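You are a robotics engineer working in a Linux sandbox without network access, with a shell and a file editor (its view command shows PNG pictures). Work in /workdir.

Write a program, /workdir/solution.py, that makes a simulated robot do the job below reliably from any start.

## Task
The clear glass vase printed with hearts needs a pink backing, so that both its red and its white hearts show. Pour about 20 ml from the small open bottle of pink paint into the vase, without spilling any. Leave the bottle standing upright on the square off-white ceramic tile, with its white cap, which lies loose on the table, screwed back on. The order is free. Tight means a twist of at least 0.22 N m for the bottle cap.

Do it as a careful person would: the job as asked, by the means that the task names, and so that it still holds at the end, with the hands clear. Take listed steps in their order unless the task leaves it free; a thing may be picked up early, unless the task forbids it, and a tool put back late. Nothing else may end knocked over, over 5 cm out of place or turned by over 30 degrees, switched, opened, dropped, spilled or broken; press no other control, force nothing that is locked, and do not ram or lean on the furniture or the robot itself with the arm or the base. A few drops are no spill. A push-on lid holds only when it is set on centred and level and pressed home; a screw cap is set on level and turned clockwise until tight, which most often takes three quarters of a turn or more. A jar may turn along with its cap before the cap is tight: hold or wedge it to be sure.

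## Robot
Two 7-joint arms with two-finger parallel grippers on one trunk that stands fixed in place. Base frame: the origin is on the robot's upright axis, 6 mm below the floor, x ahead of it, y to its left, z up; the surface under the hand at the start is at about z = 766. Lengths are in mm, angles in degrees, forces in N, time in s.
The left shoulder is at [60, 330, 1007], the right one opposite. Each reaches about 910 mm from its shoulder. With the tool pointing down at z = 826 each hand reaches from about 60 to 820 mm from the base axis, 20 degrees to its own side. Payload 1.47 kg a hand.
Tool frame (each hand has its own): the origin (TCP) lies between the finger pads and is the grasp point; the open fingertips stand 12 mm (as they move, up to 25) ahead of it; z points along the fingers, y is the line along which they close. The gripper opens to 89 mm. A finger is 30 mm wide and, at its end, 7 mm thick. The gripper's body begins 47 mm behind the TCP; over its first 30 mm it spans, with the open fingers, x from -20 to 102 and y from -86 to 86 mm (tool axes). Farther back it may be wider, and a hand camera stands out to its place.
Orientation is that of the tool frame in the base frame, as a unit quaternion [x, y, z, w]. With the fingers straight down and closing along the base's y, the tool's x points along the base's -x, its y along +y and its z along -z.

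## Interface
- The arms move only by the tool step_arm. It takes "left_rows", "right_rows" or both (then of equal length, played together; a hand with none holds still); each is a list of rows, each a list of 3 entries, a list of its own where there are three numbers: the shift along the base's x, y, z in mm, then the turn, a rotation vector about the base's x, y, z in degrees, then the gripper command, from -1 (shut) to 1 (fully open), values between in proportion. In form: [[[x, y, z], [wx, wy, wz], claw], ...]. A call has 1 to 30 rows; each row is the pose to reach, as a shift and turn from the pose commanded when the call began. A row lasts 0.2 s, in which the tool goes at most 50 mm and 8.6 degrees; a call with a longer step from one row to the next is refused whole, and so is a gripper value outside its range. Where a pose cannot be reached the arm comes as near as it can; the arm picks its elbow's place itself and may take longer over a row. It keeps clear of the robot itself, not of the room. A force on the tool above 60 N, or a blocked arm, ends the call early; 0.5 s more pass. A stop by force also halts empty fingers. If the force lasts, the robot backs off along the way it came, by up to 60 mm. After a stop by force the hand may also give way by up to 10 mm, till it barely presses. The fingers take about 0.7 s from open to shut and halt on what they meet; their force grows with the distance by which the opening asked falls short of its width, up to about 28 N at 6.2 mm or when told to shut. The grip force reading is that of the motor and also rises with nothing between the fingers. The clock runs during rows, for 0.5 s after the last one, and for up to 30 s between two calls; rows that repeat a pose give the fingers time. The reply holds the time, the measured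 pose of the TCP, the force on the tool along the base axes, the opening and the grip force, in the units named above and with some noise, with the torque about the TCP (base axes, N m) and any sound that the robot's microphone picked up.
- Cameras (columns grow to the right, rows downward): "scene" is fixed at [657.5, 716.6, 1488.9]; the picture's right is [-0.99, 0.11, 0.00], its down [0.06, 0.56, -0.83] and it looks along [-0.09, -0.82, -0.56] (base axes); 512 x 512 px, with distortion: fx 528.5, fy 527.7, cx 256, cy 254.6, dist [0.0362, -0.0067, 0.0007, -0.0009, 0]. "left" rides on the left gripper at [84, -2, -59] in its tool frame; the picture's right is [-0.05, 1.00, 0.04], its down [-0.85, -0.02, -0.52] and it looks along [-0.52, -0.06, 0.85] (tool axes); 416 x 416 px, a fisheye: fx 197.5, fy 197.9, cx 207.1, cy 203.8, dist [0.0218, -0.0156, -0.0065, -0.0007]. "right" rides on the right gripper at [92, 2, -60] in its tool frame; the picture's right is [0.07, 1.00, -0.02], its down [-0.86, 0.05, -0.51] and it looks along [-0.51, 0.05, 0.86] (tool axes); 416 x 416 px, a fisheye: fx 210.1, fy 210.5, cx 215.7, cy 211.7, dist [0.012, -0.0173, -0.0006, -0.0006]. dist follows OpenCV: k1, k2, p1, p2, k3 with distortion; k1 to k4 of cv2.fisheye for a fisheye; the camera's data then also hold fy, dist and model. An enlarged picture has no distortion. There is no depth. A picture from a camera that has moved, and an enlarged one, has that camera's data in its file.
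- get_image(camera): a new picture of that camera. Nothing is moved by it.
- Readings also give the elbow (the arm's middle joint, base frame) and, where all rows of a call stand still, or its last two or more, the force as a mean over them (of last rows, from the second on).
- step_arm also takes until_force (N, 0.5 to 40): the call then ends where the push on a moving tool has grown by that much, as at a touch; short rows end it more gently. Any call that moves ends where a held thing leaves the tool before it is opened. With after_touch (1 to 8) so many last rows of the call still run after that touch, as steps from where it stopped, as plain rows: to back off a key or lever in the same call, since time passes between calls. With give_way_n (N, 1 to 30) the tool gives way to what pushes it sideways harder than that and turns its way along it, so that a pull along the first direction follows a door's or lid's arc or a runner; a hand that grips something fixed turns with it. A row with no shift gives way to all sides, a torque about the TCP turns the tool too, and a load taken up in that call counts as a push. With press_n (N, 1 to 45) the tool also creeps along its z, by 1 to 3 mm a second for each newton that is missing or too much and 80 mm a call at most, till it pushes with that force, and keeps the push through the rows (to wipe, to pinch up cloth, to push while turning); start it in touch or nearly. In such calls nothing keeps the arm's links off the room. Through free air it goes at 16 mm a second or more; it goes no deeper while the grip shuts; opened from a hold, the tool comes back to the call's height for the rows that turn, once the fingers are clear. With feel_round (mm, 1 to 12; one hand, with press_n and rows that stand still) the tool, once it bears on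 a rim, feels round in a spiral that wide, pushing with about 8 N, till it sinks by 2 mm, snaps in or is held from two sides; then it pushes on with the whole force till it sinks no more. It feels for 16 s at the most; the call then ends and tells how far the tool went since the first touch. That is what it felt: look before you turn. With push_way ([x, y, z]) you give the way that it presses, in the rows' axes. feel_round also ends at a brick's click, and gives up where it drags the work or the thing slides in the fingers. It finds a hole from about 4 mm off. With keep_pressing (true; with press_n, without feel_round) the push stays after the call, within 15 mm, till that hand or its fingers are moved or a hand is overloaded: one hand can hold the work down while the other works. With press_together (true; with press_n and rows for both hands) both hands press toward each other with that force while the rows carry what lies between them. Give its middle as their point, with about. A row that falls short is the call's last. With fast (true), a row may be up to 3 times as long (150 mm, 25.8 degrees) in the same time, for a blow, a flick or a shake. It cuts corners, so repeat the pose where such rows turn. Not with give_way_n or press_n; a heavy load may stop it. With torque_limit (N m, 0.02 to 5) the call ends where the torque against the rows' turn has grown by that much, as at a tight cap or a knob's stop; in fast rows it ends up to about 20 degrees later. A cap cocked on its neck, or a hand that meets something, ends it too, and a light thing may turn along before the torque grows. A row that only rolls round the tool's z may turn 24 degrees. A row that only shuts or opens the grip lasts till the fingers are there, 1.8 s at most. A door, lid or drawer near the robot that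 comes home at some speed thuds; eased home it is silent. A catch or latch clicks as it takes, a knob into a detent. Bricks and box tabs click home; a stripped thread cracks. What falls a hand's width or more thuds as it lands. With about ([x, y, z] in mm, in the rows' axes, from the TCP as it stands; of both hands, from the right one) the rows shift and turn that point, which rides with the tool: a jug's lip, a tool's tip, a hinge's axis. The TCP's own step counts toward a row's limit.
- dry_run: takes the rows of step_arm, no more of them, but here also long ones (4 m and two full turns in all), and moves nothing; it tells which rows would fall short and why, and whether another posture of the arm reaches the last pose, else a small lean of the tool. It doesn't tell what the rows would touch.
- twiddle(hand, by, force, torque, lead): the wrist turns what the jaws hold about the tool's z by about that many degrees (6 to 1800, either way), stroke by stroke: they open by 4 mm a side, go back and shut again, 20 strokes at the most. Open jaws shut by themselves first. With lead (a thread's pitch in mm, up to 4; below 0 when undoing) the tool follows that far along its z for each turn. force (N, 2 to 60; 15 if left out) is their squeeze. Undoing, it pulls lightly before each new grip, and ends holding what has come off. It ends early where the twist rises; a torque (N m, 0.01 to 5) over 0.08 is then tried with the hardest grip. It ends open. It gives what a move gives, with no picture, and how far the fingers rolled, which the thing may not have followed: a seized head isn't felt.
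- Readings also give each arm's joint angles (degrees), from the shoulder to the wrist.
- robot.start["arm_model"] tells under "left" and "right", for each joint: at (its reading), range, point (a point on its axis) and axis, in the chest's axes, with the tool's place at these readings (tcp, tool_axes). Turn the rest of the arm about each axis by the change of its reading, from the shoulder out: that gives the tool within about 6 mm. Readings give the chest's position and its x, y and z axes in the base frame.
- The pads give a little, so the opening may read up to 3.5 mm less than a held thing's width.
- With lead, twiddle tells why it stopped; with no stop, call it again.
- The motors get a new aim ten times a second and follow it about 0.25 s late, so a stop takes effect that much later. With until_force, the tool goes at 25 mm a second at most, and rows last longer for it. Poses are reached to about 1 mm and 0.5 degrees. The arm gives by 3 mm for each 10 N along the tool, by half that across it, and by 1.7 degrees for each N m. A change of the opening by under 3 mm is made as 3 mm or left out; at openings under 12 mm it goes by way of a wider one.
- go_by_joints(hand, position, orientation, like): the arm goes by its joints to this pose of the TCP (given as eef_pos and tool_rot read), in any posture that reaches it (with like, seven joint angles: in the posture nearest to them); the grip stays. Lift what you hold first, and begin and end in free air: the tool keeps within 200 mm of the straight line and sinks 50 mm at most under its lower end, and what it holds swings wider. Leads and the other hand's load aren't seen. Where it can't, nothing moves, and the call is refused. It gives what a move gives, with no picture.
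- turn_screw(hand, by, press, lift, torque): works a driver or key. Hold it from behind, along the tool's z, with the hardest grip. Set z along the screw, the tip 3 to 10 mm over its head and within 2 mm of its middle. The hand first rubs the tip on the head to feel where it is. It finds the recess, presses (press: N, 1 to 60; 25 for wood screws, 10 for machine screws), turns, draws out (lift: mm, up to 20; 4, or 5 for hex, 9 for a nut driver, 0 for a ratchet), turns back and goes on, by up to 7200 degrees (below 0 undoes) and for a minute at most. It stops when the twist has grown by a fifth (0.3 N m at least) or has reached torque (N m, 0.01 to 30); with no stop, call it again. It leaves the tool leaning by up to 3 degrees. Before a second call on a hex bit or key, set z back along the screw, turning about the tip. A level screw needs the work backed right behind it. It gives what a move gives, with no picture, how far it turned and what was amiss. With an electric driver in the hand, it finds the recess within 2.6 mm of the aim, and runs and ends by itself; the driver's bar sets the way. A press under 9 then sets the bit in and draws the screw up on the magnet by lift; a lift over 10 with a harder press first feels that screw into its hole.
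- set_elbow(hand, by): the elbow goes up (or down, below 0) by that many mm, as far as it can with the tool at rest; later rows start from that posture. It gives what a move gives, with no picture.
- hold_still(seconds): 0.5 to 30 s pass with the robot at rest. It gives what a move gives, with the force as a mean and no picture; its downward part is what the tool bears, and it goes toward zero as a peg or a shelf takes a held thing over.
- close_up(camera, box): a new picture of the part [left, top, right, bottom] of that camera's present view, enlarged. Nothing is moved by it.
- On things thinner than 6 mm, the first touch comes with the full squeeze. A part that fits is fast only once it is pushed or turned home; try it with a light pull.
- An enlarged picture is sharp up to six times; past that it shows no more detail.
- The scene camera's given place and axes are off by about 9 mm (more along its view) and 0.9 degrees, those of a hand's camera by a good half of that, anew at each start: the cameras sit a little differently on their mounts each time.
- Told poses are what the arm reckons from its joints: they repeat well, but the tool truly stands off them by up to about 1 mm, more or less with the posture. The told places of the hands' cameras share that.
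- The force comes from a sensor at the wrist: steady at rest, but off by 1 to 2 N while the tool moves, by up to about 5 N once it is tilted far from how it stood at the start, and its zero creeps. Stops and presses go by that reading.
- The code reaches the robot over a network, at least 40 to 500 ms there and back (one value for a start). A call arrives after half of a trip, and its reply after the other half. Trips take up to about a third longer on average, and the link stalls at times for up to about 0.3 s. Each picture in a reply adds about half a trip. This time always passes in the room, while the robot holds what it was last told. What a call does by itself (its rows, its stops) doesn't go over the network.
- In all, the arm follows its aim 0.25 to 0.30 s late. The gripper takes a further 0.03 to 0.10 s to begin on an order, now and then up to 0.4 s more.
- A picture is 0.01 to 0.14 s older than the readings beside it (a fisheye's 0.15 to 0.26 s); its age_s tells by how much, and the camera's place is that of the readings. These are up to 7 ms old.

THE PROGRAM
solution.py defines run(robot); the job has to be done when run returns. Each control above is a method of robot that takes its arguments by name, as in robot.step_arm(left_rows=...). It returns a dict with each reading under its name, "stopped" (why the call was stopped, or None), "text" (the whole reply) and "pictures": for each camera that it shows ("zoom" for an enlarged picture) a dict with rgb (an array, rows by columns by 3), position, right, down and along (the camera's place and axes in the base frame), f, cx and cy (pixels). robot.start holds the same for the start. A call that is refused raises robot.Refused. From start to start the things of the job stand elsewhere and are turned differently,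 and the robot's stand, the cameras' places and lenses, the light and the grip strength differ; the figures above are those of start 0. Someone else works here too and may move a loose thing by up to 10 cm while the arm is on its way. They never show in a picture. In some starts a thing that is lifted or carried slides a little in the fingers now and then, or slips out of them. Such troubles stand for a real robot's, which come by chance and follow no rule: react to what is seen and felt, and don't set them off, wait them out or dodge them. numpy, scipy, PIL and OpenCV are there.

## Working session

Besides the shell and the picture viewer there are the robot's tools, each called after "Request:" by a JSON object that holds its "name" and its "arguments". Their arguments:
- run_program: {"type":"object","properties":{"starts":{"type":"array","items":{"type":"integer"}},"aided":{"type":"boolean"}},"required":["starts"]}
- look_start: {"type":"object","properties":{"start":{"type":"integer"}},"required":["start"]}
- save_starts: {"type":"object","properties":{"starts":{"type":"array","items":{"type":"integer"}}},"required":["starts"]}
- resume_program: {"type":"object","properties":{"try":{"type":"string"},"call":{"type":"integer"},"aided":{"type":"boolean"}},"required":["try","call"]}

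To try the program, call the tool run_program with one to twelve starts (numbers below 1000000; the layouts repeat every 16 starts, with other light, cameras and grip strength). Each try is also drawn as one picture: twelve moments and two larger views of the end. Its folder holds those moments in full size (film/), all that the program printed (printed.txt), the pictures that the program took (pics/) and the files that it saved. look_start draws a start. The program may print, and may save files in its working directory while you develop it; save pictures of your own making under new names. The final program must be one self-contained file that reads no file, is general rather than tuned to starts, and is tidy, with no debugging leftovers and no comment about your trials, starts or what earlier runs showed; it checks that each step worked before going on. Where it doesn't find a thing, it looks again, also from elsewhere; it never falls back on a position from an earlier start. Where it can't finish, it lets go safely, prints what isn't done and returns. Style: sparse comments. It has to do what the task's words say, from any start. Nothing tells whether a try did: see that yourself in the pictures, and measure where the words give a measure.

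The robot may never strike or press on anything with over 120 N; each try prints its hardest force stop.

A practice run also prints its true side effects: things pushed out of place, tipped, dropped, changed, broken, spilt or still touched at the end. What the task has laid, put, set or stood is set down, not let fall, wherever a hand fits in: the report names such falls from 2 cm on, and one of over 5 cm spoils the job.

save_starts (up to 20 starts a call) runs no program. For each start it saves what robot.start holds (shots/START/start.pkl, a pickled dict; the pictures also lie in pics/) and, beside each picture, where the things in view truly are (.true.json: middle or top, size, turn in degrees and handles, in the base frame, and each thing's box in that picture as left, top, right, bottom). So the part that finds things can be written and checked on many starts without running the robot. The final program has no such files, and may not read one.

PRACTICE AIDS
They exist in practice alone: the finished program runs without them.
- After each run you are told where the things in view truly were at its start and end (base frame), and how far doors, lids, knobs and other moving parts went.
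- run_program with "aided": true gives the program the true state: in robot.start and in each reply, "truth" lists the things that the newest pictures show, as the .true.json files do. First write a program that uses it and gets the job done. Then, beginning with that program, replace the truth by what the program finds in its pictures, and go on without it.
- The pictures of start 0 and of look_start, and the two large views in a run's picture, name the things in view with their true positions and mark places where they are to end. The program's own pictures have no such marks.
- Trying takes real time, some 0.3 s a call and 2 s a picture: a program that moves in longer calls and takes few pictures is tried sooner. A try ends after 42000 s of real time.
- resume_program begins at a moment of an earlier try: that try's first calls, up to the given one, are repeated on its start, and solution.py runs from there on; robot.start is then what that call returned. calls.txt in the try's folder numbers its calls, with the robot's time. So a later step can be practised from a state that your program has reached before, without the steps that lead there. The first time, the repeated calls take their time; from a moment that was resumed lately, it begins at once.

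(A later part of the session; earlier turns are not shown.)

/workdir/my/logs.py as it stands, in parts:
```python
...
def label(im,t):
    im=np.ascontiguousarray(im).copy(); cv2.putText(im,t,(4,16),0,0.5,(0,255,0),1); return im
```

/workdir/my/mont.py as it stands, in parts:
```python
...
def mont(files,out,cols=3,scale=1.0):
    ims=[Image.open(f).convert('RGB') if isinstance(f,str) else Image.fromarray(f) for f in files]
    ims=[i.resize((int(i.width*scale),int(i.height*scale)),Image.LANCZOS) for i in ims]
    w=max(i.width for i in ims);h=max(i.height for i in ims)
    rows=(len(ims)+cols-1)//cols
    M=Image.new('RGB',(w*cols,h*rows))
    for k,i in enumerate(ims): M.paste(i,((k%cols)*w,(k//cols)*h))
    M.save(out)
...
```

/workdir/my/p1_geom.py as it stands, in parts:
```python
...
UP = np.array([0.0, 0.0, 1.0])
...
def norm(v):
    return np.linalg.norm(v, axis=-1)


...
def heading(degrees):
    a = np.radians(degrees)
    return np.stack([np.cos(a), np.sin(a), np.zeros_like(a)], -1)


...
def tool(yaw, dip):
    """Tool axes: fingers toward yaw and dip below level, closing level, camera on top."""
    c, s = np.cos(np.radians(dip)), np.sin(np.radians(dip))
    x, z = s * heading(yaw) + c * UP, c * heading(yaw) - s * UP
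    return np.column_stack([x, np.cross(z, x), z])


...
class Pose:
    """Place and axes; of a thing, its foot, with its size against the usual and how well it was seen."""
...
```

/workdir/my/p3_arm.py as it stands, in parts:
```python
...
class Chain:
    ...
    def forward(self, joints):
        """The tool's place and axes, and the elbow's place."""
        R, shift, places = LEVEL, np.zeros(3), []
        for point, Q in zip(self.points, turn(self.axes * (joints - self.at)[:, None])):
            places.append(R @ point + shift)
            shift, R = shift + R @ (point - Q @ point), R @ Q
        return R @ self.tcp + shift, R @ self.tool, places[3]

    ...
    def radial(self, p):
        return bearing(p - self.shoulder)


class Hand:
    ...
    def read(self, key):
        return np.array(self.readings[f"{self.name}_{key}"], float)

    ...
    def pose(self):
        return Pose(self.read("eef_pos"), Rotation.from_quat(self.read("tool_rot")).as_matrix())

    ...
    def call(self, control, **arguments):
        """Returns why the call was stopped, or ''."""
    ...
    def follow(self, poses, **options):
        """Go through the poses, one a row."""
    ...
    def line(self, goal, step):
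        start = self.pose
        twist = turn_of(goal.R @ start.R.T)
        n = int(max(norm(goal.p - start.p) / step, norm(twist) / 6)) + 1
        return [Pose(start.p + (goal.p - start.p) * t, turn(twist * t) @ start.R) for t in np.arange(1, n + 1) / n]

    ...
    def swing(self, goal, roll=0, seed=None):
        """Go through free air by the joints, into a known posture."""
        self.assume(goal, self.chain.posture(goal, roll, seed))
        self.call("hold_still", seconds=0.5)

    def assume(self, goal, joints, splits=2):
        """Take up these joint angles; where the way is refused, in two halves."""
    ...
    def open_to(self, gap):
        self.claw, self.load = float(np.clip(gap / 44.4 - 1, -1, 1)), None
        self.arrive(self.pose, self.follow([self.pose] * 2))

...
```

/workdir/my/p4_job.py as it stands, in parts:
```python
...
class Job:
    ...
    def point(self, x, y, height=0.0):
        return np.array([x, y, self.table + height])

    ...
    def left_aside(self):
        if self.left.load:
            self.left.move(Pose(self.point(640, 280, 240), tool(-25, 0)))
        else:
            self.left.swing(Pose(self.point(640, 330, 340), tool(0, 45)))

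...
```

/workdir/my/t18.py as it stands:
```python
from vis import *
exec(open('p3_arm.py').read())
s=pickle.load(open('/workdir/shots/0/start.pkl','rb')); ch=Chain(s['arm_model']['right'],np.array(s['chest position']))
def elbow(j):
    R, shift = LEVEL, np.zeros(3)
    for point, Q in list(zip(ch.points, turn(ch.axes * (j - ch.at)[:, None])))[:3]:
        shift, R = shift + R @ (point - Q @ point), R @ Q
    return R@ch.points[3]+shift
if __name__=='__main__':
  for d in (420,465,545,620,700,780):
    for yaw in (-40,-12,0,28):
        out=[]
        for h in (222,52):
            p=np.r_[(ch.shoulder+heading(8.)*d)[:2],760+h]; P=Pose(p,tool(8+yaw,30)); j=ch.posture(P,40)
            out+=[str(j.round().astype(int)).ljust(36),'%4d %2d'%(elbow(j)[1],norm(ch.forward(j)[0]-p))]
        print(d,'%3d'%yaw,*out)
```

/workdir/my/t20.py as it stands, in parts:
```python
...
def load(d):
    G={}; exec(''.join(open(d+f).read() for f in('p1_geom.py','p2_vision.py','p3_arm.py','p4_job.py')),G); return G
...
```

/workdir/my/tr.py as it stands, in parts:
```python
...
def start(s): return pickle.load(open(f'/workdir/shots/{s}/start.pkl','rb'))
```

View /workdir/my/a.png

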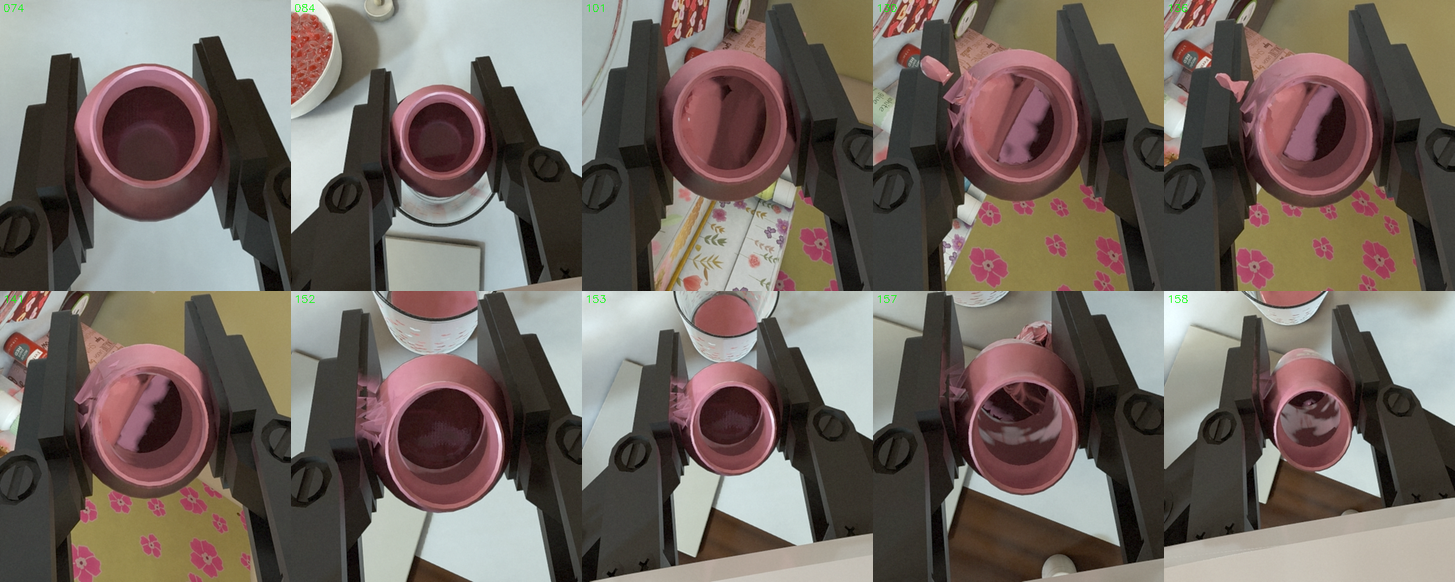

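```bash
cd /workdir/my && cat > t22.py <<'E'
from vis import *
import json
def pics(run):
    out=[]
    for f in sorted(glob.glob(run+'/pics/*_zoom.json')):
        j=json.load(open(f)); j['f_']=f[:-5]+'.png'; out.append(j)
    return out
def im(j,t): return label(cv2.resize((255*(cv2.imread(j['f_'])[...,::-1]/255.)**.6).astype(np.uint8),(416,416)),t)
if __name__=='__main__':
    ims=[]
    for run in sorted(sum((glob.glob('/workdir/runs/'+p) for p in sys.argv[1].split()),[])):
        P=pics(run); k=[i for i,j in enumerate(P) if j['right'][2]>0.8]
        if not k: continue
        ims.append(im(P[k[-1]+int(sys.argv[2])],run[-3:]+' '+P[k[-1]]['f_'][-12:-9]))
    mont(ims,'a.png',6,0.6)
E
python t22.py '030* 034*' 0; cp a.png b.png; python t22.py '030* 034*' 1
```

```text
(no output)
```

View /workdir/my/b.png

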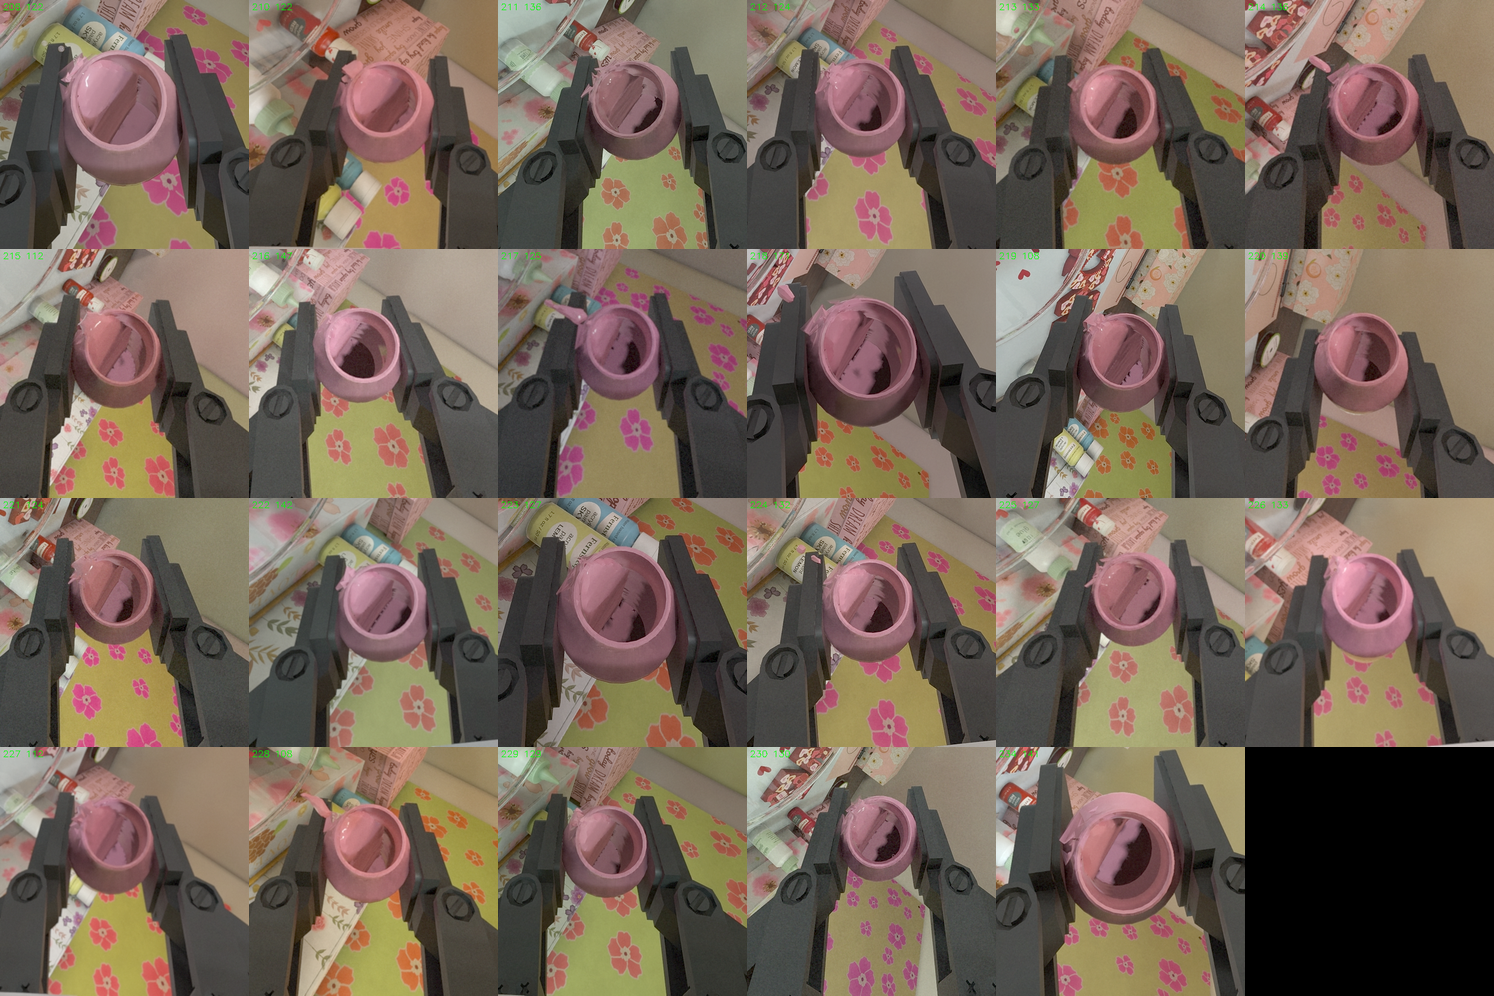

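View /workdir/my/a.png

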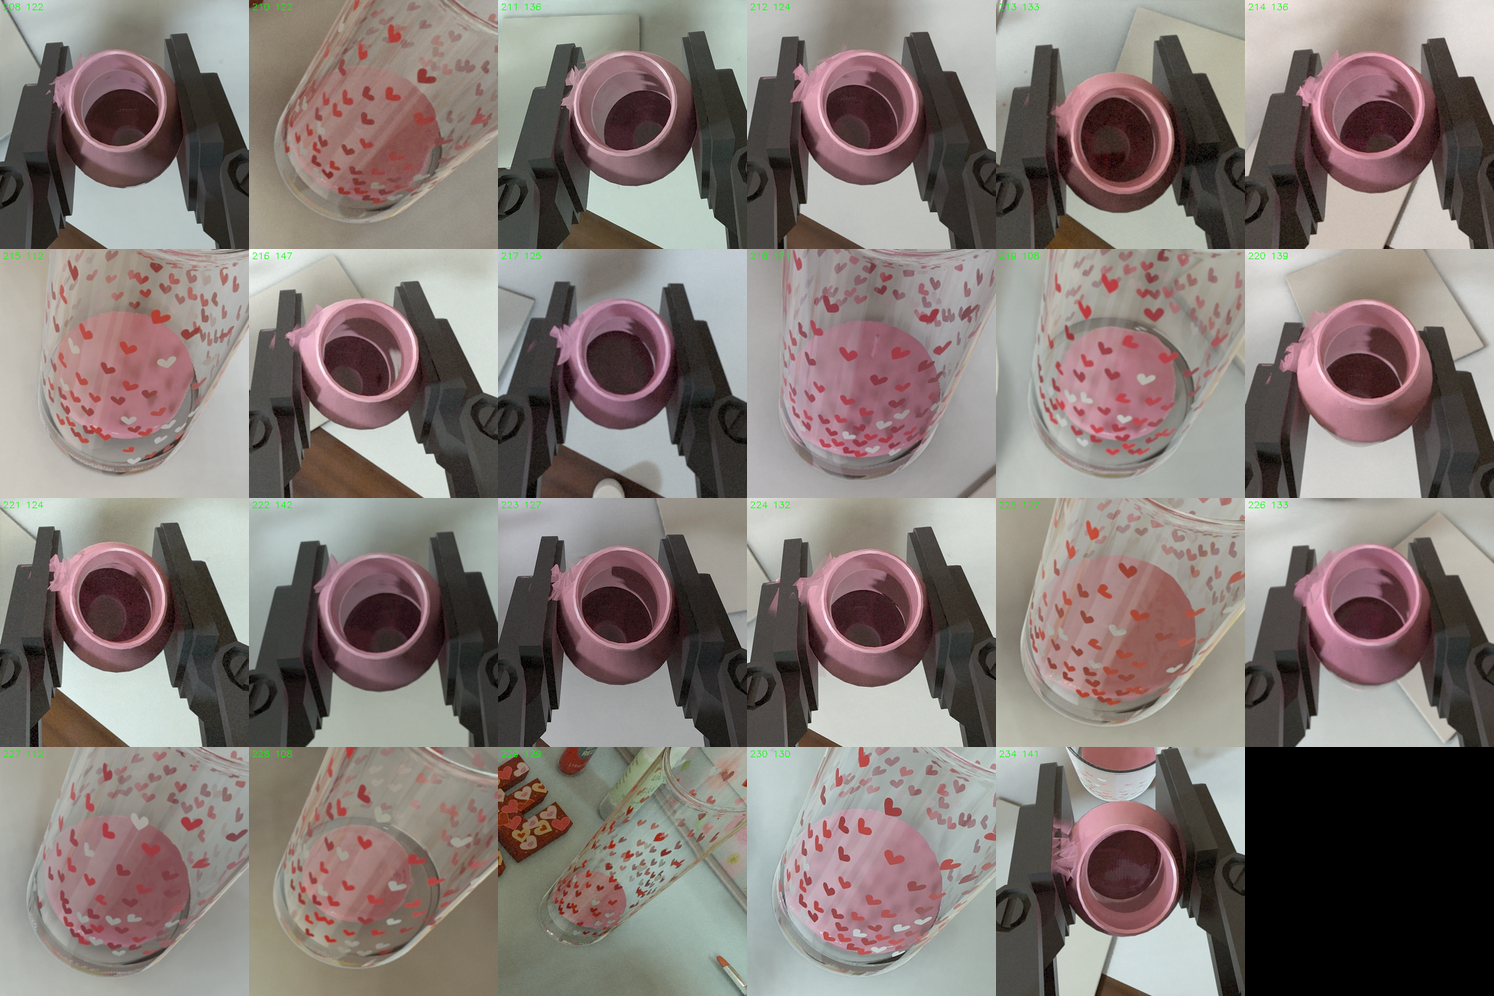

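```bash
cd /workdir && cat > solution.py <<'E'
def run(robot):
    def show(r): print(r['clock'], r['right_eef_pos'], r['right_joint angles'], r['right_elbow'], r['right_contact_force'], r['right_finger_gap'], r['left_eef_pos'], r['left_elbow'])
    print(robot.start['text'][:900]); show(robot.start)
    for _ in range(8): show(robot.hold_still(seconds=0.5))
    robot.get_image(camera='scene'); robot.get_image(camera='left')
E
```

```text
(no output)
```

Request:
{"name": "resume_program", "arguments": {"try": "034_start234", "call": 126, "aided": true}}

```text
start 234: the program ran to its end; ended at 226 s after 10 calls; force stops 0; side effects: paint pink tipped; picture: runs/035_start234/film.png
truly, at the start (base frame, mm): paint bottle middle [767.0, -179.0, 804.0], turned 29.0 degrees; heart print vase middle [658.0, -31.0, 835.0], turned -115.0 degrees; ceramic tile middle [506.0, -10.0, 765.0], turned 92.0 degrees; bottle cap middle [442.0, -180.0, 774.0], turned -78.0 degrees; string art plaque middle [594.0, -411.0, 924.0], turned 173.0 degrees
truly, at the end (base frame, mm): paint bottle middle [544.0, -93.0, 783.0], turned 15.0 degrees; heart print vase middle [658.0, -31.0, 835.0], turned -115.0 degrees; ceramic tile middle [506.0, -9.0, 765.0], turned 92.0 degrees; gem bowl middle [735.0, 159.0, 801.0], turned -76.0 degrees; teaspoon middle [634.0, 245.0, 769.0], turned 2.0 degrees; bottle cap middle [442.0, -180.0, 774.0], turned -78.0 degrees; LED tea light middle [834.0, 71.0, 780.0], turned -112.0 degrees; white paper sheet middle [651.0, 385.0, 762.0], its own corners [[506.0, 487.0, 762.0], [516.0, 271.0, 762.0], [795.0, 283.0, 762.0], [785.0, 499.0, 762.0]], 100% lying open; butterfly box flap middle [619.0, -367.0, 818.0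], turned to -0.0 degrees (shut 0.0, open 95.0); string art plaque middle [594.0, -411.0, 924.0], turned 173.0 degrees; LED tea light middle [888.0, 212.0, 780.0], turned -74.0 degrees; paint brush middle [659.0, -328.0, 766.0], turned -2.0 degrees; paint dish middle [863.0, 295.0, 776.0], turned -79.0 degrees; butterfly box lid middle [619.0, -441.0, 848.0], turned to -0.0 degrees (shut 0.0, open 115.0); jar lid middle [1001.0, 159.0, 829.0], turned -74.0 degrees; pearl bead jar middle [1001.0, 159.0, 797.0], turned -74.0 degrees
truly, parts that move: butterfly box flap turns from 0 (shut) to 95 (open) degrees: -0 at the start, -0 to -0 on the way, -0 at the end; butterfly box lid turns from 0 (shut) to 115 (open) degrees: -0 at the start, -0 to -0 on the way, -0 at the end; bead case lid turns from 0 (shut) to 130 (open) degrees: -0 at the start, -0 to -0 on the way, -0 at the end; rose print box flap turns from 0 (shut) to 95 (open) degrees: 0 at the start, 0 to 0 on the way, 0 at the end; rose print box lid turns from 0 (shut) to 115 (open) degrees: -0 at the start, -0 to -0 on the way, -0 at the end
clock: 213.7
left_eef_pos: [600.1, 130.0, 992.6]
left_tool_rot: [0.655, -0.271, 0.652, 0.271]
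left_contact_force: [2.0, 0.3, 0.2]
left_torque: [0.03, 0.01, -0.25]
left_finger_gap: 61.9
left_gripper_force: 0.1
left_joint angles: [-64.8, 88.7, 85.9, 144.0, -7.2, -34.3, -84.1]
left_elbow: [232.0, 573.0, 1010.0]
right_eef_pos: [580.4, -59.6, 1014.6]
right_tool_rot: [0.88, 0.218, 0.41, -0.102]
right_contact_force: [1.7, -0.7, -0.8]
right_torque: [-0.01, 0.11, 0.07]
right_finger_gap: 31.2
right_gripper_force: 28.1
right_joint angles: [35.6, -0.5, -6.8, 135.0, 8.2, -4.5, -7.6]
right_elbow: [104.0, -305.9, 1299.8]
right joints allow a turn about the tool's z of: [180.0, -230.0]
chest position: [0.2, -0.1, 1007.1]
chest axes: [[1.0, 0.0, -0.0002], [0.0, 1.0, 0.0001], [0.0002, -0.0001, 1.0]]
213.7 [580.4, -59.6, 1014.6] [35.6, -0.5, -6.8, 135.0, 8.2, -4.5, -7.6] [104.0, -305.9, 1299.8] [1.7, -0.7, -0.8] 31.2 [600.1, 130.0, 992.6] [232.0, 573.0, 1010.0]
215.1 [579.7, -56.3, 1015.0] [35.1, -0.3, -6.5, 134.9, 5.6, -4.6, -5.6] [104.8, -306.0, 1300.0] [1.0, 2.4, 0.9] 31.2 [599.7, 131.4, 992.6] [232.0, 573.0, 1010.0]
216.4 [551.3, -3.3, 1030.0] [36.0, -0.9, -2.2, 134.1, 4.4, -4.7, -4.6] [100.1, -303.1, 1300.9] [-14.3, 29.3, 9.8] 31.2 [594.8, 133.6, 994.6] [231.9, 573.1, 1008.0]
217.8 [567.9, -44.6, 1038.1] [39.2, -3.0, -7.1, 134.1, 18.4, -2.8, -17.5] [93.0, -312.0, 1302.0] [0.8, 7.5, 6.8] 30.0 [597.6, 126.4, 994.1] [234.0, 571.9, 1008.0]
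219.2 [609.7, -135.1, 1020.3] [37.4, -1.6, -14.6, 135.1, 17.5, -4.3, -16.2] [101.9, -315.1, 1300.8] [8.0, -27.5, 0.8] 30.8 [601.3, 124.0, 991.3] [234.0, 571.1, 1007.9]
220.6 [550.9, -5.7, 997.9] [33.8, 1.4, -0.3, 135.3, 1.3, -5.6, -0.9] [110.0, -297.2, 1298.9] [-13.7, 23.1, -5.8] 29.5 [601.7, 136.8, 991.8] [230.9, 574.1, 1009.1]
221.9 [568.3, -44.0, 1039.1] [39.0, -2.9, -6.8, 133.9, 19.3, -2.6, -18.4] [93.1, -312.1, 1302.0] [1.8, 6.9, 7.2] 29.5 [597.7, 126.5, 994.4] [234.0, 572.1, 1009.0]
223.4 [599.3, -109.9, 1032.4] [38.0, -2.5, -12.7, 134.6, 18.3, -3.9, -17.3] [97.1, -315.9, 1301.9] [9.0, -24.0, 4.9] 30.0 [598.4, 124.2, 993.5] [234.9, 570.7, 1009.1]
224.7 [588.9, -77.8, 1009.3] [35.0, -0.1, -7.8, 135.1, 9.4, -4.6, -8.6] [106.0, -306.0, 1300.1] [6.9, -11.6, -3.2] 0.0 [600.7, 126.7, 991.8] [232.9, 571.9, 1009.0]
```

```bash
cd /workdir/my && cat > y1.py <<'E'
def run(robot):
    np.set_printoptions(precision=0, suppress=True, linewidth=170)
    job = Job(robot); job.table = 756; job.left_aside(); h = job.right
    def probe(j):
        j = np.array(j, float); p, R, _ = h.chain.forward(j); P = Pose(p, R)
        try:
            h.assume(P, j)
            h.follow([Pose(p + heading(h.chain.radial(p) + 90) * 8, R), P, P])
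        except Trouble as t: return str(t)[-12:]
        d = []
        for _ in range(5): h.call('hold_still', seconds=1.3); d.append(norm(h.pose.p - p))
        r = '%5.1f' % max(d[2:])
        if max(d) > 6:
            with suppress(Trouble): h.swing(Pose(job.point(700, -120, 340), tool(18, 60)))
        return r
    for j5 in (8, 45):
        print('j5', j5, 'j6:', (-25, -15, -9, -4.5, 3, 10, 20, 60))
        for j2, j4 in ((-15, 135), (-7, 135), (0, 135), (7, 128), (15, 115), (30, 90)):
            print('j2 %3d' % j2, *[probe([30, j2, -7, j4, j5, j6, -j5]) for j6 in (-25, -15, -9, -4.5, 3, 10, 20, 60)])
E
cat p1_geom.py p2_vision.py p3_arm.py p4_job.py y1.py > ../solution.py; python - <<'E'
from t18 import *
for j2,j4 in ((-15, 135), (-7, 135), (0, 135), (7, 128), (15, 115), (30, 90)): print([ch.forward(np.array([30,j2,-7,j4,8,j6,-8.]))[0].round() for j6 in(-25,20,60)])
E
```

```text
[array([ 589., -138., 1250.]), array([ 544., -122., 1058.]), array([ 405., -153.,  954.])]
[array([ 614., -123., 1170.]), array([ 546., -121.,  985.]), array([ 396., -159.,  901.])]
[array([ 627., -116., 1098.]), array([ 540., -124.,  921.]), array([ 382., -167.,  856.])]
[array([ 659., -100., 1090.]), array([ 573., -111.,  913.]), array([ 415., -155.,  847.])]
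[array([ 707.,  -75., 1126.]), array([637., -83., 941.]), array([ 486., -126.,  861.])]
[array([ 777.,  -26., 1186.]), array([740., -27., 992.]), array([606., -69., 886.])]
```

Request:
{"name": "run_program", "arguments": {"starts": [12], "aided": true}}

```text
start 12: the program ran to its end; ended at 1350 s after 668 calls; force stops 0; side effects: none; picture: runs/036_start12/film.png
truly, at the start (base frame, mm): paint bottle middle [537.0, 11.0, 797.0], turned -72.0 degrees; heart print vase middle [894.0, 32.0, 828.0], turned 10.0 degrees; ceramic tile middle [688.0, -26.0, 758.0], turned -126.0 degrees; bottle cap middle [472.0, -157.0, 767.0], turned -67.0 degrees; string art plaque middle [604.0, -384.0, 917.0], turned 167.0 degrees
truly, at the end (base frame, mm): paint bottle middle [537.0, 11.0, 797.0], turned -72.0 degrees; heart print vase middle [894.0, 32.0, 828.0], turned 10.0 degrees; ceramic tile middle [688.0, -26.0, 758.0], turned -126.0 degrees; gem bowl middle [766.0, 158.0, 794.0], turned -144.0 degrees; bottle cap middle [472.0, -157.0, 767.0], turned -67.0 degrees; teaspoon middle [670.0, 251.0, 762.0], turned 0.0 degrees; white paper sheet middle [690.0, 391.0, 755.0], its own corners [[548.0, 496.0, 755.0], [553.0, 280.0, 755.0], [832.0, 286.0, 755.0], [827.0, 502.0, 755.0]], 100% lying open; LED tea light middle [933.0, 116.0, 773.0], turned -81.0 degrees; LED tea light middle [908.0, 197.0, 773.0], turned -51.0 degrees; butterfly box flap middle [634.0, -344.0, 811.0], turned to -0.0 degrees (shut 0.0, open 95.0); sponge middle [681.0, 560.0, 771.0]; paint brush middle [684.0, -318.0, 759.0], turned -5.0 degrees; string art plaque middle [604.0, -384.0, 917.0], turned 167.0 degrees; paint dish middle [909.0, 298.0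, 769.0], turned -130.0 degrees; large wooden heart middle [892.0, 437.0, 758.0], turned -81.0 degrees
truly, parts that move: butterfly box flap turns from 0 (shut) to 95 (open) degrees: -0 at the start, -0 to -0 on the way, -0 at the end; butterfly box lid turns from 0 (shut) to 115 (open) degrees: -0 at the start, -0 to -0 on the way, -0 at the end; bead case lid turns from 0 (shut) to 130 (open) degrees: -0 at the start, -0 to -0 on the way, -0 at the end; rose print box flap turns from 0 (shut) to 95 (open) degrees: 0 at the start, 0 to 0 on the way, 0 at the end
j5 8 j6: (-25, -15, -9, -4.5, 3, 10, 20, 60)
j2 -15 measured one   0.5   0.6   0.3   1.1   0.6   1.0   0.3
j2  -7   0.9   0.9   0.6   0.8   0.5   1.4   0.5   0.2
j2   0   0.7   0.5   0.8   0.6   1.1   0.4   0.3   1.0
j2   7   1.1   1.9   0.6   0.8   0.6   0.5   0.8   0.4
j2  15   0.6   0.7   0.7   1.0   1.0   0.6   0.6   0.2
j2  30   0.4   0.8   0.8   0.2   1.1   0.7   0.8   1.0
j5 45 j6: (-25, -15, -9, -4.5, 3, 10, 20, 60)
j2 -15   0.8   0.3   0.9   0.8   0.8   0.7   0.3   0.3
j2  -7   0.5   0.5   0.8   0.4   0.5   0.4   0.5   1.3
j2   0   1.1   0.7   0.9   0.8   0.9   1.1   0.2   1.4
j2   7   1.5   1.5   1.1   0.7   0.8   0.5   0.5   0.5
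j2  15   0.9   0.6   0.5   1.1   0.5   0.6   1.0   1.0
j2  30   0.3   0.7   0.8   1.6   1.5   0.6   0.3   1.1
```

```bash
cd /workdir/my && cat > y2.py <<'E'
def run(robot):
    np.set_printoptions(precision=1, suppress=True, linewidth=170)
    job = Job(robot); job.table = 762; h = job.right; h.claw = -1.0; P0 = h.pose
    def watch(tag, P, n=5):
        d = []
        for _ in range(n): h.call('hold_still', seconds=0.7); d.append(norm(h.pose.p - P.p))
        print(tag, np.array(d), h.read('joint angles'), h.gap); return max(d) > 8
    def at(dip): return Pose(P0.p, tool(28, dip))
    def go(P): h.follow(h.line(P, 8) + [P])
    for dip in (30, 33, 36, 38, 40, 42, 45, 50, 40, 30, 40):
        go(at(dip))
        if watch('dip %d' % dip, at(dip)): break
    else: return
    watch('again', at(dip), 8)
    go(at(30)); watch('rows back', at(30), 8)
    h.open_to(60); go(at(dip)); watch('empty', at(dip), 8)
    with suppress(Trouble): h.swing(at(dip))
    watch('joints', at(dip), 8)
E
cat p1_geom.py p2_vision.py p3_arm.py p4_job.py y2.py > ../solution.py
```

```text
(no output)
```

Request:
{"name": "resume_program", "arguments": {"try": "034_start234", "call": 126, "aided": true}}

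```text
start 234: the program ran to its end; ended at 320 s after 66 calls; force stops 0; side effects: paint pink is still touched; picture: runs/037_start234/film.png
truly, at the start (base frame, mm): paint bottle middle [767.0, -179.0, 804.0], turned 29.0 degrees; heart print vase middle [658.0, -31.0, 835.0], turned -115.0 degrees; ceramic tile middle [506.0, -10.0, 765.0], turned 92.0 degrees; bottle cap middle [442.0, -180.0, 774.0], turned -78.0 degrees; string art plaque middle [594.0, -411.0, 924.0], turned 173.0 degrees
truly, at the end (base frame, mm): paint bottle middle [576.0, -61.0, 1002.0], turned 64.0 degrees; heart print vase middle [658.0, -31.0, 835.0], turned -115.0 degrees; ceramic tile middle [506.0, -10.0, 765.0], turned 92.0 degrees; gem bowl middle [735.0, 159.0, 801.0], turned -76.0 degrees; teaspoon middle [634.0, 245.0, 769.0], turned 2.0 degrees; bottle cap middle [442.0, -180.0, 774.0], turned -78.0 degrees; LED tea light middle [834.0, 71.0, 780.0], turned -112.0 degrees; white paper sheet middle [651.0, 385.0, 762.0], its own corners [[506.0, 487.0, 762.0], [516.0, 271.0, 762.0], [795.0, 283.0, 762.0], [785.0, 499.0, 762.0]], 100% lying open; butterfly box flap middle [619.0, -367.0, 818.0], turned to -0.0 degrees (shut 0.0, open 95.0); string art plaque middle [594.0, -411.0, 924.0], turned 173.0 degrees; LED tea light middle [888.0, 212.0, 780.0], turned -74.0 degrees; paint brush middle [659.0, -328.0, 766.0], turned -2.0 degrees; paint dish middle [863.0, 295.0, 776.0], turned -79.0 degrees; butterfly box lid middle [619.0, -441.0, 848.0], turned to -0.0 degrees (shut 0.0, open 115.0); jar lid middle [1001.0, 159.0, 829.0], turned -74.0 degrees; pearl bead jar middle [1001.0, 159.0, 797.0], turned -74.0 degrees
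truly, parts that move: butterfly box flap turns from 0 (shut) to 95 (open) degrees: -0 at the start, -0 to -0 on the way, -0 at the end; butterfly box lid turns from 0 (shut) to 115 (open) degrees: -0 at the start, -0 to -0 on the way, -0 at the end
dip 30 [2.8 2.8 2.8 2.8 2.8] [-43.1  15.5  83.7 135.9  42.6 -26.7 -47.3] 31.2
dip 33 [0.6 0.6 0.6 0.6 0.6] [-42.   10.1  81.  134.2  46.7 -20.2 -47.5] 31.2
dip 36 [0.5 0.5 0.5 0.5 0.5] [-33.8   3.7  70.8 132.6  49.9 -12.1 -46.6] 31.2
dip 38 [1.  1.  1.  1.  0.9] [-24.8   0.6  58.1 134.   34.2  -7.6 -31.3] 31.2
dip 40 [0.2 0.2 0.2 0.2 0.2] [-27.7  -0.6  57.4 134.9  13.9  -5.  -12.2] 31.2
dip 42 [1. 1. 1. 1. 1.] [-28.4  -1.2  57.5 133.3  11.7  -0.5 -10.2] 31.2
dip 45 [0.3 0.3 0.3 0.3 0.3] [-29.6  -1.4  57.8 131.3   7.7   4.8  -6.8] 31.2
dip 50 [0.6 0.6 0.6 0.6 0.6] [-30.3  -0.9  57.8 127.8   4.2  12.7  -4. ] 31.2
dip 40 [0.2 0.2 0.2 0.2 0.2] [-26.1  -0.5  56.7 134.6  18.8  -4.8 -16.8] 31.2
dip 30 [0.3 0.3 0.3 0.4 0.3] [-43.6  16.3  84.3 135.7  43.7 -27.2 -48.8] 31.2
dip 40 [0.6 0.6 0.6 0.6 0.6] [-26.2  -0.6  56.2 134.8  15.9  -4.7 -14.1] 31.2
```

```bash
cd /workdir/my && cat > t23.py <<'E'
import glob,json,numpy as np,sys
n=0
for run in sorted(glob.glob('/workdir/runs/'+sys.argv[1])):
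    P={int(f.split('/')[-1].split('_')[0]):json.load(open(f)) for f in glob.glob(run+'/pics/*.json') if 'true' not in f}
    for k in sorted(P):
        if k and k+1 in P:
            a,b=P[k],P[k+1]; d=np.linalg.norm(np.subtract(a['position'],b['position']))
            if np.dot(a['along'],b['along'])>0.95 and np.dot(a['right'],b['right'])>0.95 and d<150:
                n+=1
                if d>1.5: print(run[14:],k,round(d,1),a['position'])
print(n)
E
python t23.py '0*' | tail -40
cat > y2.py <<'E'
def run(robot):
    np.set_printoptions(precision=1, suppress=True, linewidth=170)
    job = Job(robot); job.table = 762; h = job.right; h.claw = -1.0; P0 = h.pose; j0 = h.read('joint angles')
    def watch(tag, P, n=4):
        d = []
        for _ in range(n): h.call('hold_still', seconds=0.7); d.append(norm(h.pose.p - P.p))
        print(tag, np.array(d), h.read('joint angles'), h.gap); return max(d) > 8
    def at(dip, dz=0): return Pose(P0.p + UP * dz, tool(28, dip))
    def go(P): h.follow(h.line(P, 8) + [P])
    for dip in (30, 34, 37, 39, 40, 41, 43, 46):
        h.swing(at(30, -3)); go(at(dip))
        if watch('dip %d' % dip, at(dip)):
            go(at(25, -30)); watch(' rows away', at(25, -30))
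    for _ in range(2):
        h.swing(at(30, -3)); h.assume(P0, j0)
        if watch('same joints', P0): go(at(25, -30)); watch(' rows away', at(25, -30))
        go(P0)
        if watch('same rows', P0): go(at(25, -30)); watch(' rows away', at(25, -30))
E
cat p1_geom.py p2_vision.py p3_arm.py p4_job.py y2.py > ../solution.py
```

```text
030_start219 146 8.0 [584.1, -57.1, 1124.2]
034_start234 157 120.7 [611.6, -92.9, 1103.8]
3270
```

Request:
{"name": "resume_program", "arguments": {"try": "034_start234", "call": 126, "aided": true}}

```text
start 234: the program ran to its end; ended at 352 s after 85 calls; force stops 0; side effects: paint pink tipped; spilled 2 ml, and the words allow no drop; something was spilt; picture: runs/038_start234/film.png
truly, at the start (base frame, mm): paint bottle middle [767.0, -179.0, 804.0], turned 29.0 degrees; heart print vase middle [658.0, -31.0, 835.0], turned -115.0 degrees; ceramic tile middle [506.0, -10.0, 765.0], turned 92.0 degrees; bottle cap middle [442.0, -180.0, 774.0], turned -78.0 degrees; string art plaque middle [594.0, -411.0, 924.0], turned 173.0 degrees
truly, at the end (base frame, mm): paint bottle middle [513.0, -163.0, 778.0], turned 132.0 degrees; heart print vase middle [658.0, -31.0, 835.0], turned -115.0 degrees; ceramic tile middle [506.0, -10.0, 765.0], turned 92.0 degrees; gem bowl middle [735.0, 159.0, 801.0], turned -76.0 degrees; teaspoon middle [634.0, 245.0, 769.0], turned 2.0 degrees; bottle cap middle [442.0, -180.0, 774.0], turned -78.0 degrees; LED tea light middle [834.0, 71.0, 780.0], turned -112.0 degrees; white paper sheet middle [651.0, 385.0, 762.0], its own corners [[506.0, 487.0, 762.0], [516.0, 271.0, 762.0], [795.0, 283.0, 762.0], [785.0, 499.0, 762.0]], 100% lying open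; butterfly box flap middle [619.0, -367.0, 818.0], turned to -0.0 degrees (shut 0.0, open 95.0); string art plaque middle [594.0, -411.0, 924.0], turned 173.0 degrees; LED tea light middle [888.0, 212.0, 780.0], turned -74.0 degrees; paint brush middle [659.0, -328.0, 766.0], turned -2.0 degrees; paint dish middle [863.0, 295.0, 776.0], turned -79.0 degrees; butterfly box lid middle [619.0, -441.0, 848.0], turned to -0.0 degrees (shut 0.0, open 115.0); jar lid middle [1001.0, 159.0, 829.0], turned -74.0 degrees; pearl bead jar middle [1001.0, 159.0, 797.0], turned -74.0 degrees
truly, parts that move: butterfly box flap turns from 0 (shut) to 95 (open) degrees: -0 at the start, -0 to -0 on the way, -0 at the end; butterfly box lid turns from 0 (shut) to 115 (open) degrees: -0 at the start, -0 to -0 on the way, -0 at the end
dip 30 [0.8 0.8 0.8 0.8] [ 31.3   2.6  -5.4 140.1  -5.4 -23.1   3.9] 31.2
dip 34 [0.7 0.7 0.7 0.7] [ 30.3   1.1  -5.  138.2  -9.3 -15.5   7.7] 31.2
dip 37 [0.5 0.6 0.6 0.5] [ 26.8   0.3  -3.2 136.1 -19.8  -9.8  16.7] 31.2
dip 39 [ 6.5  5.7 24.1 88.9] [ 34.4  -0.5   2.1 135.1   4.5  -6.2  -4.8] 30.8
 rows away [55.2 55.1 55.1 55.1] [ 10.    6.6  11.2 139.8  -3.4 -25.9   1.9] 0.0
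dip 40 [0.4 0.4 0.4 0.4] [ 74.6  -0.6 -47.2 135.2  -0.9  -4.9   0.3] 0.0
dip 41 [0.8 0.8 0.8 0.8] [-63.7   6.   86.  131.2 -43.5  -0.7  35. ] 0.0
dip 43 [0.3 0.3 0.3 0.3] [  3.   -0.8  25.4 133.1   7.9   0.4  -7.1] 0.0
dip 46 [0.6 0.6 0.6 0.6] [ 20.   -0.9   7.7 130.8   3.6   6.2  -3.8] 0.0
same joints [0.5 0.5 0.5 0.5] [ 21.5  -0.5   7.  135.    6.7  -4.5  -6.2] 0.0
same rows [0.8 0.8 0.8 0.8] [ 21.4  -0.5   7.1 134.9   6.3  -4.5  -5.9] 0.0
same joints [0.4 0.4 0.4 0.3] [ 21.6  -0.5   7.  134.9   7.7  -4.3  -6.9] 0.0
same rows [0.5 0.4 0.3 0.3] [ 21.6  -0.5   7.  134.9   7.7  -4.3  -6.9] 0.0
```

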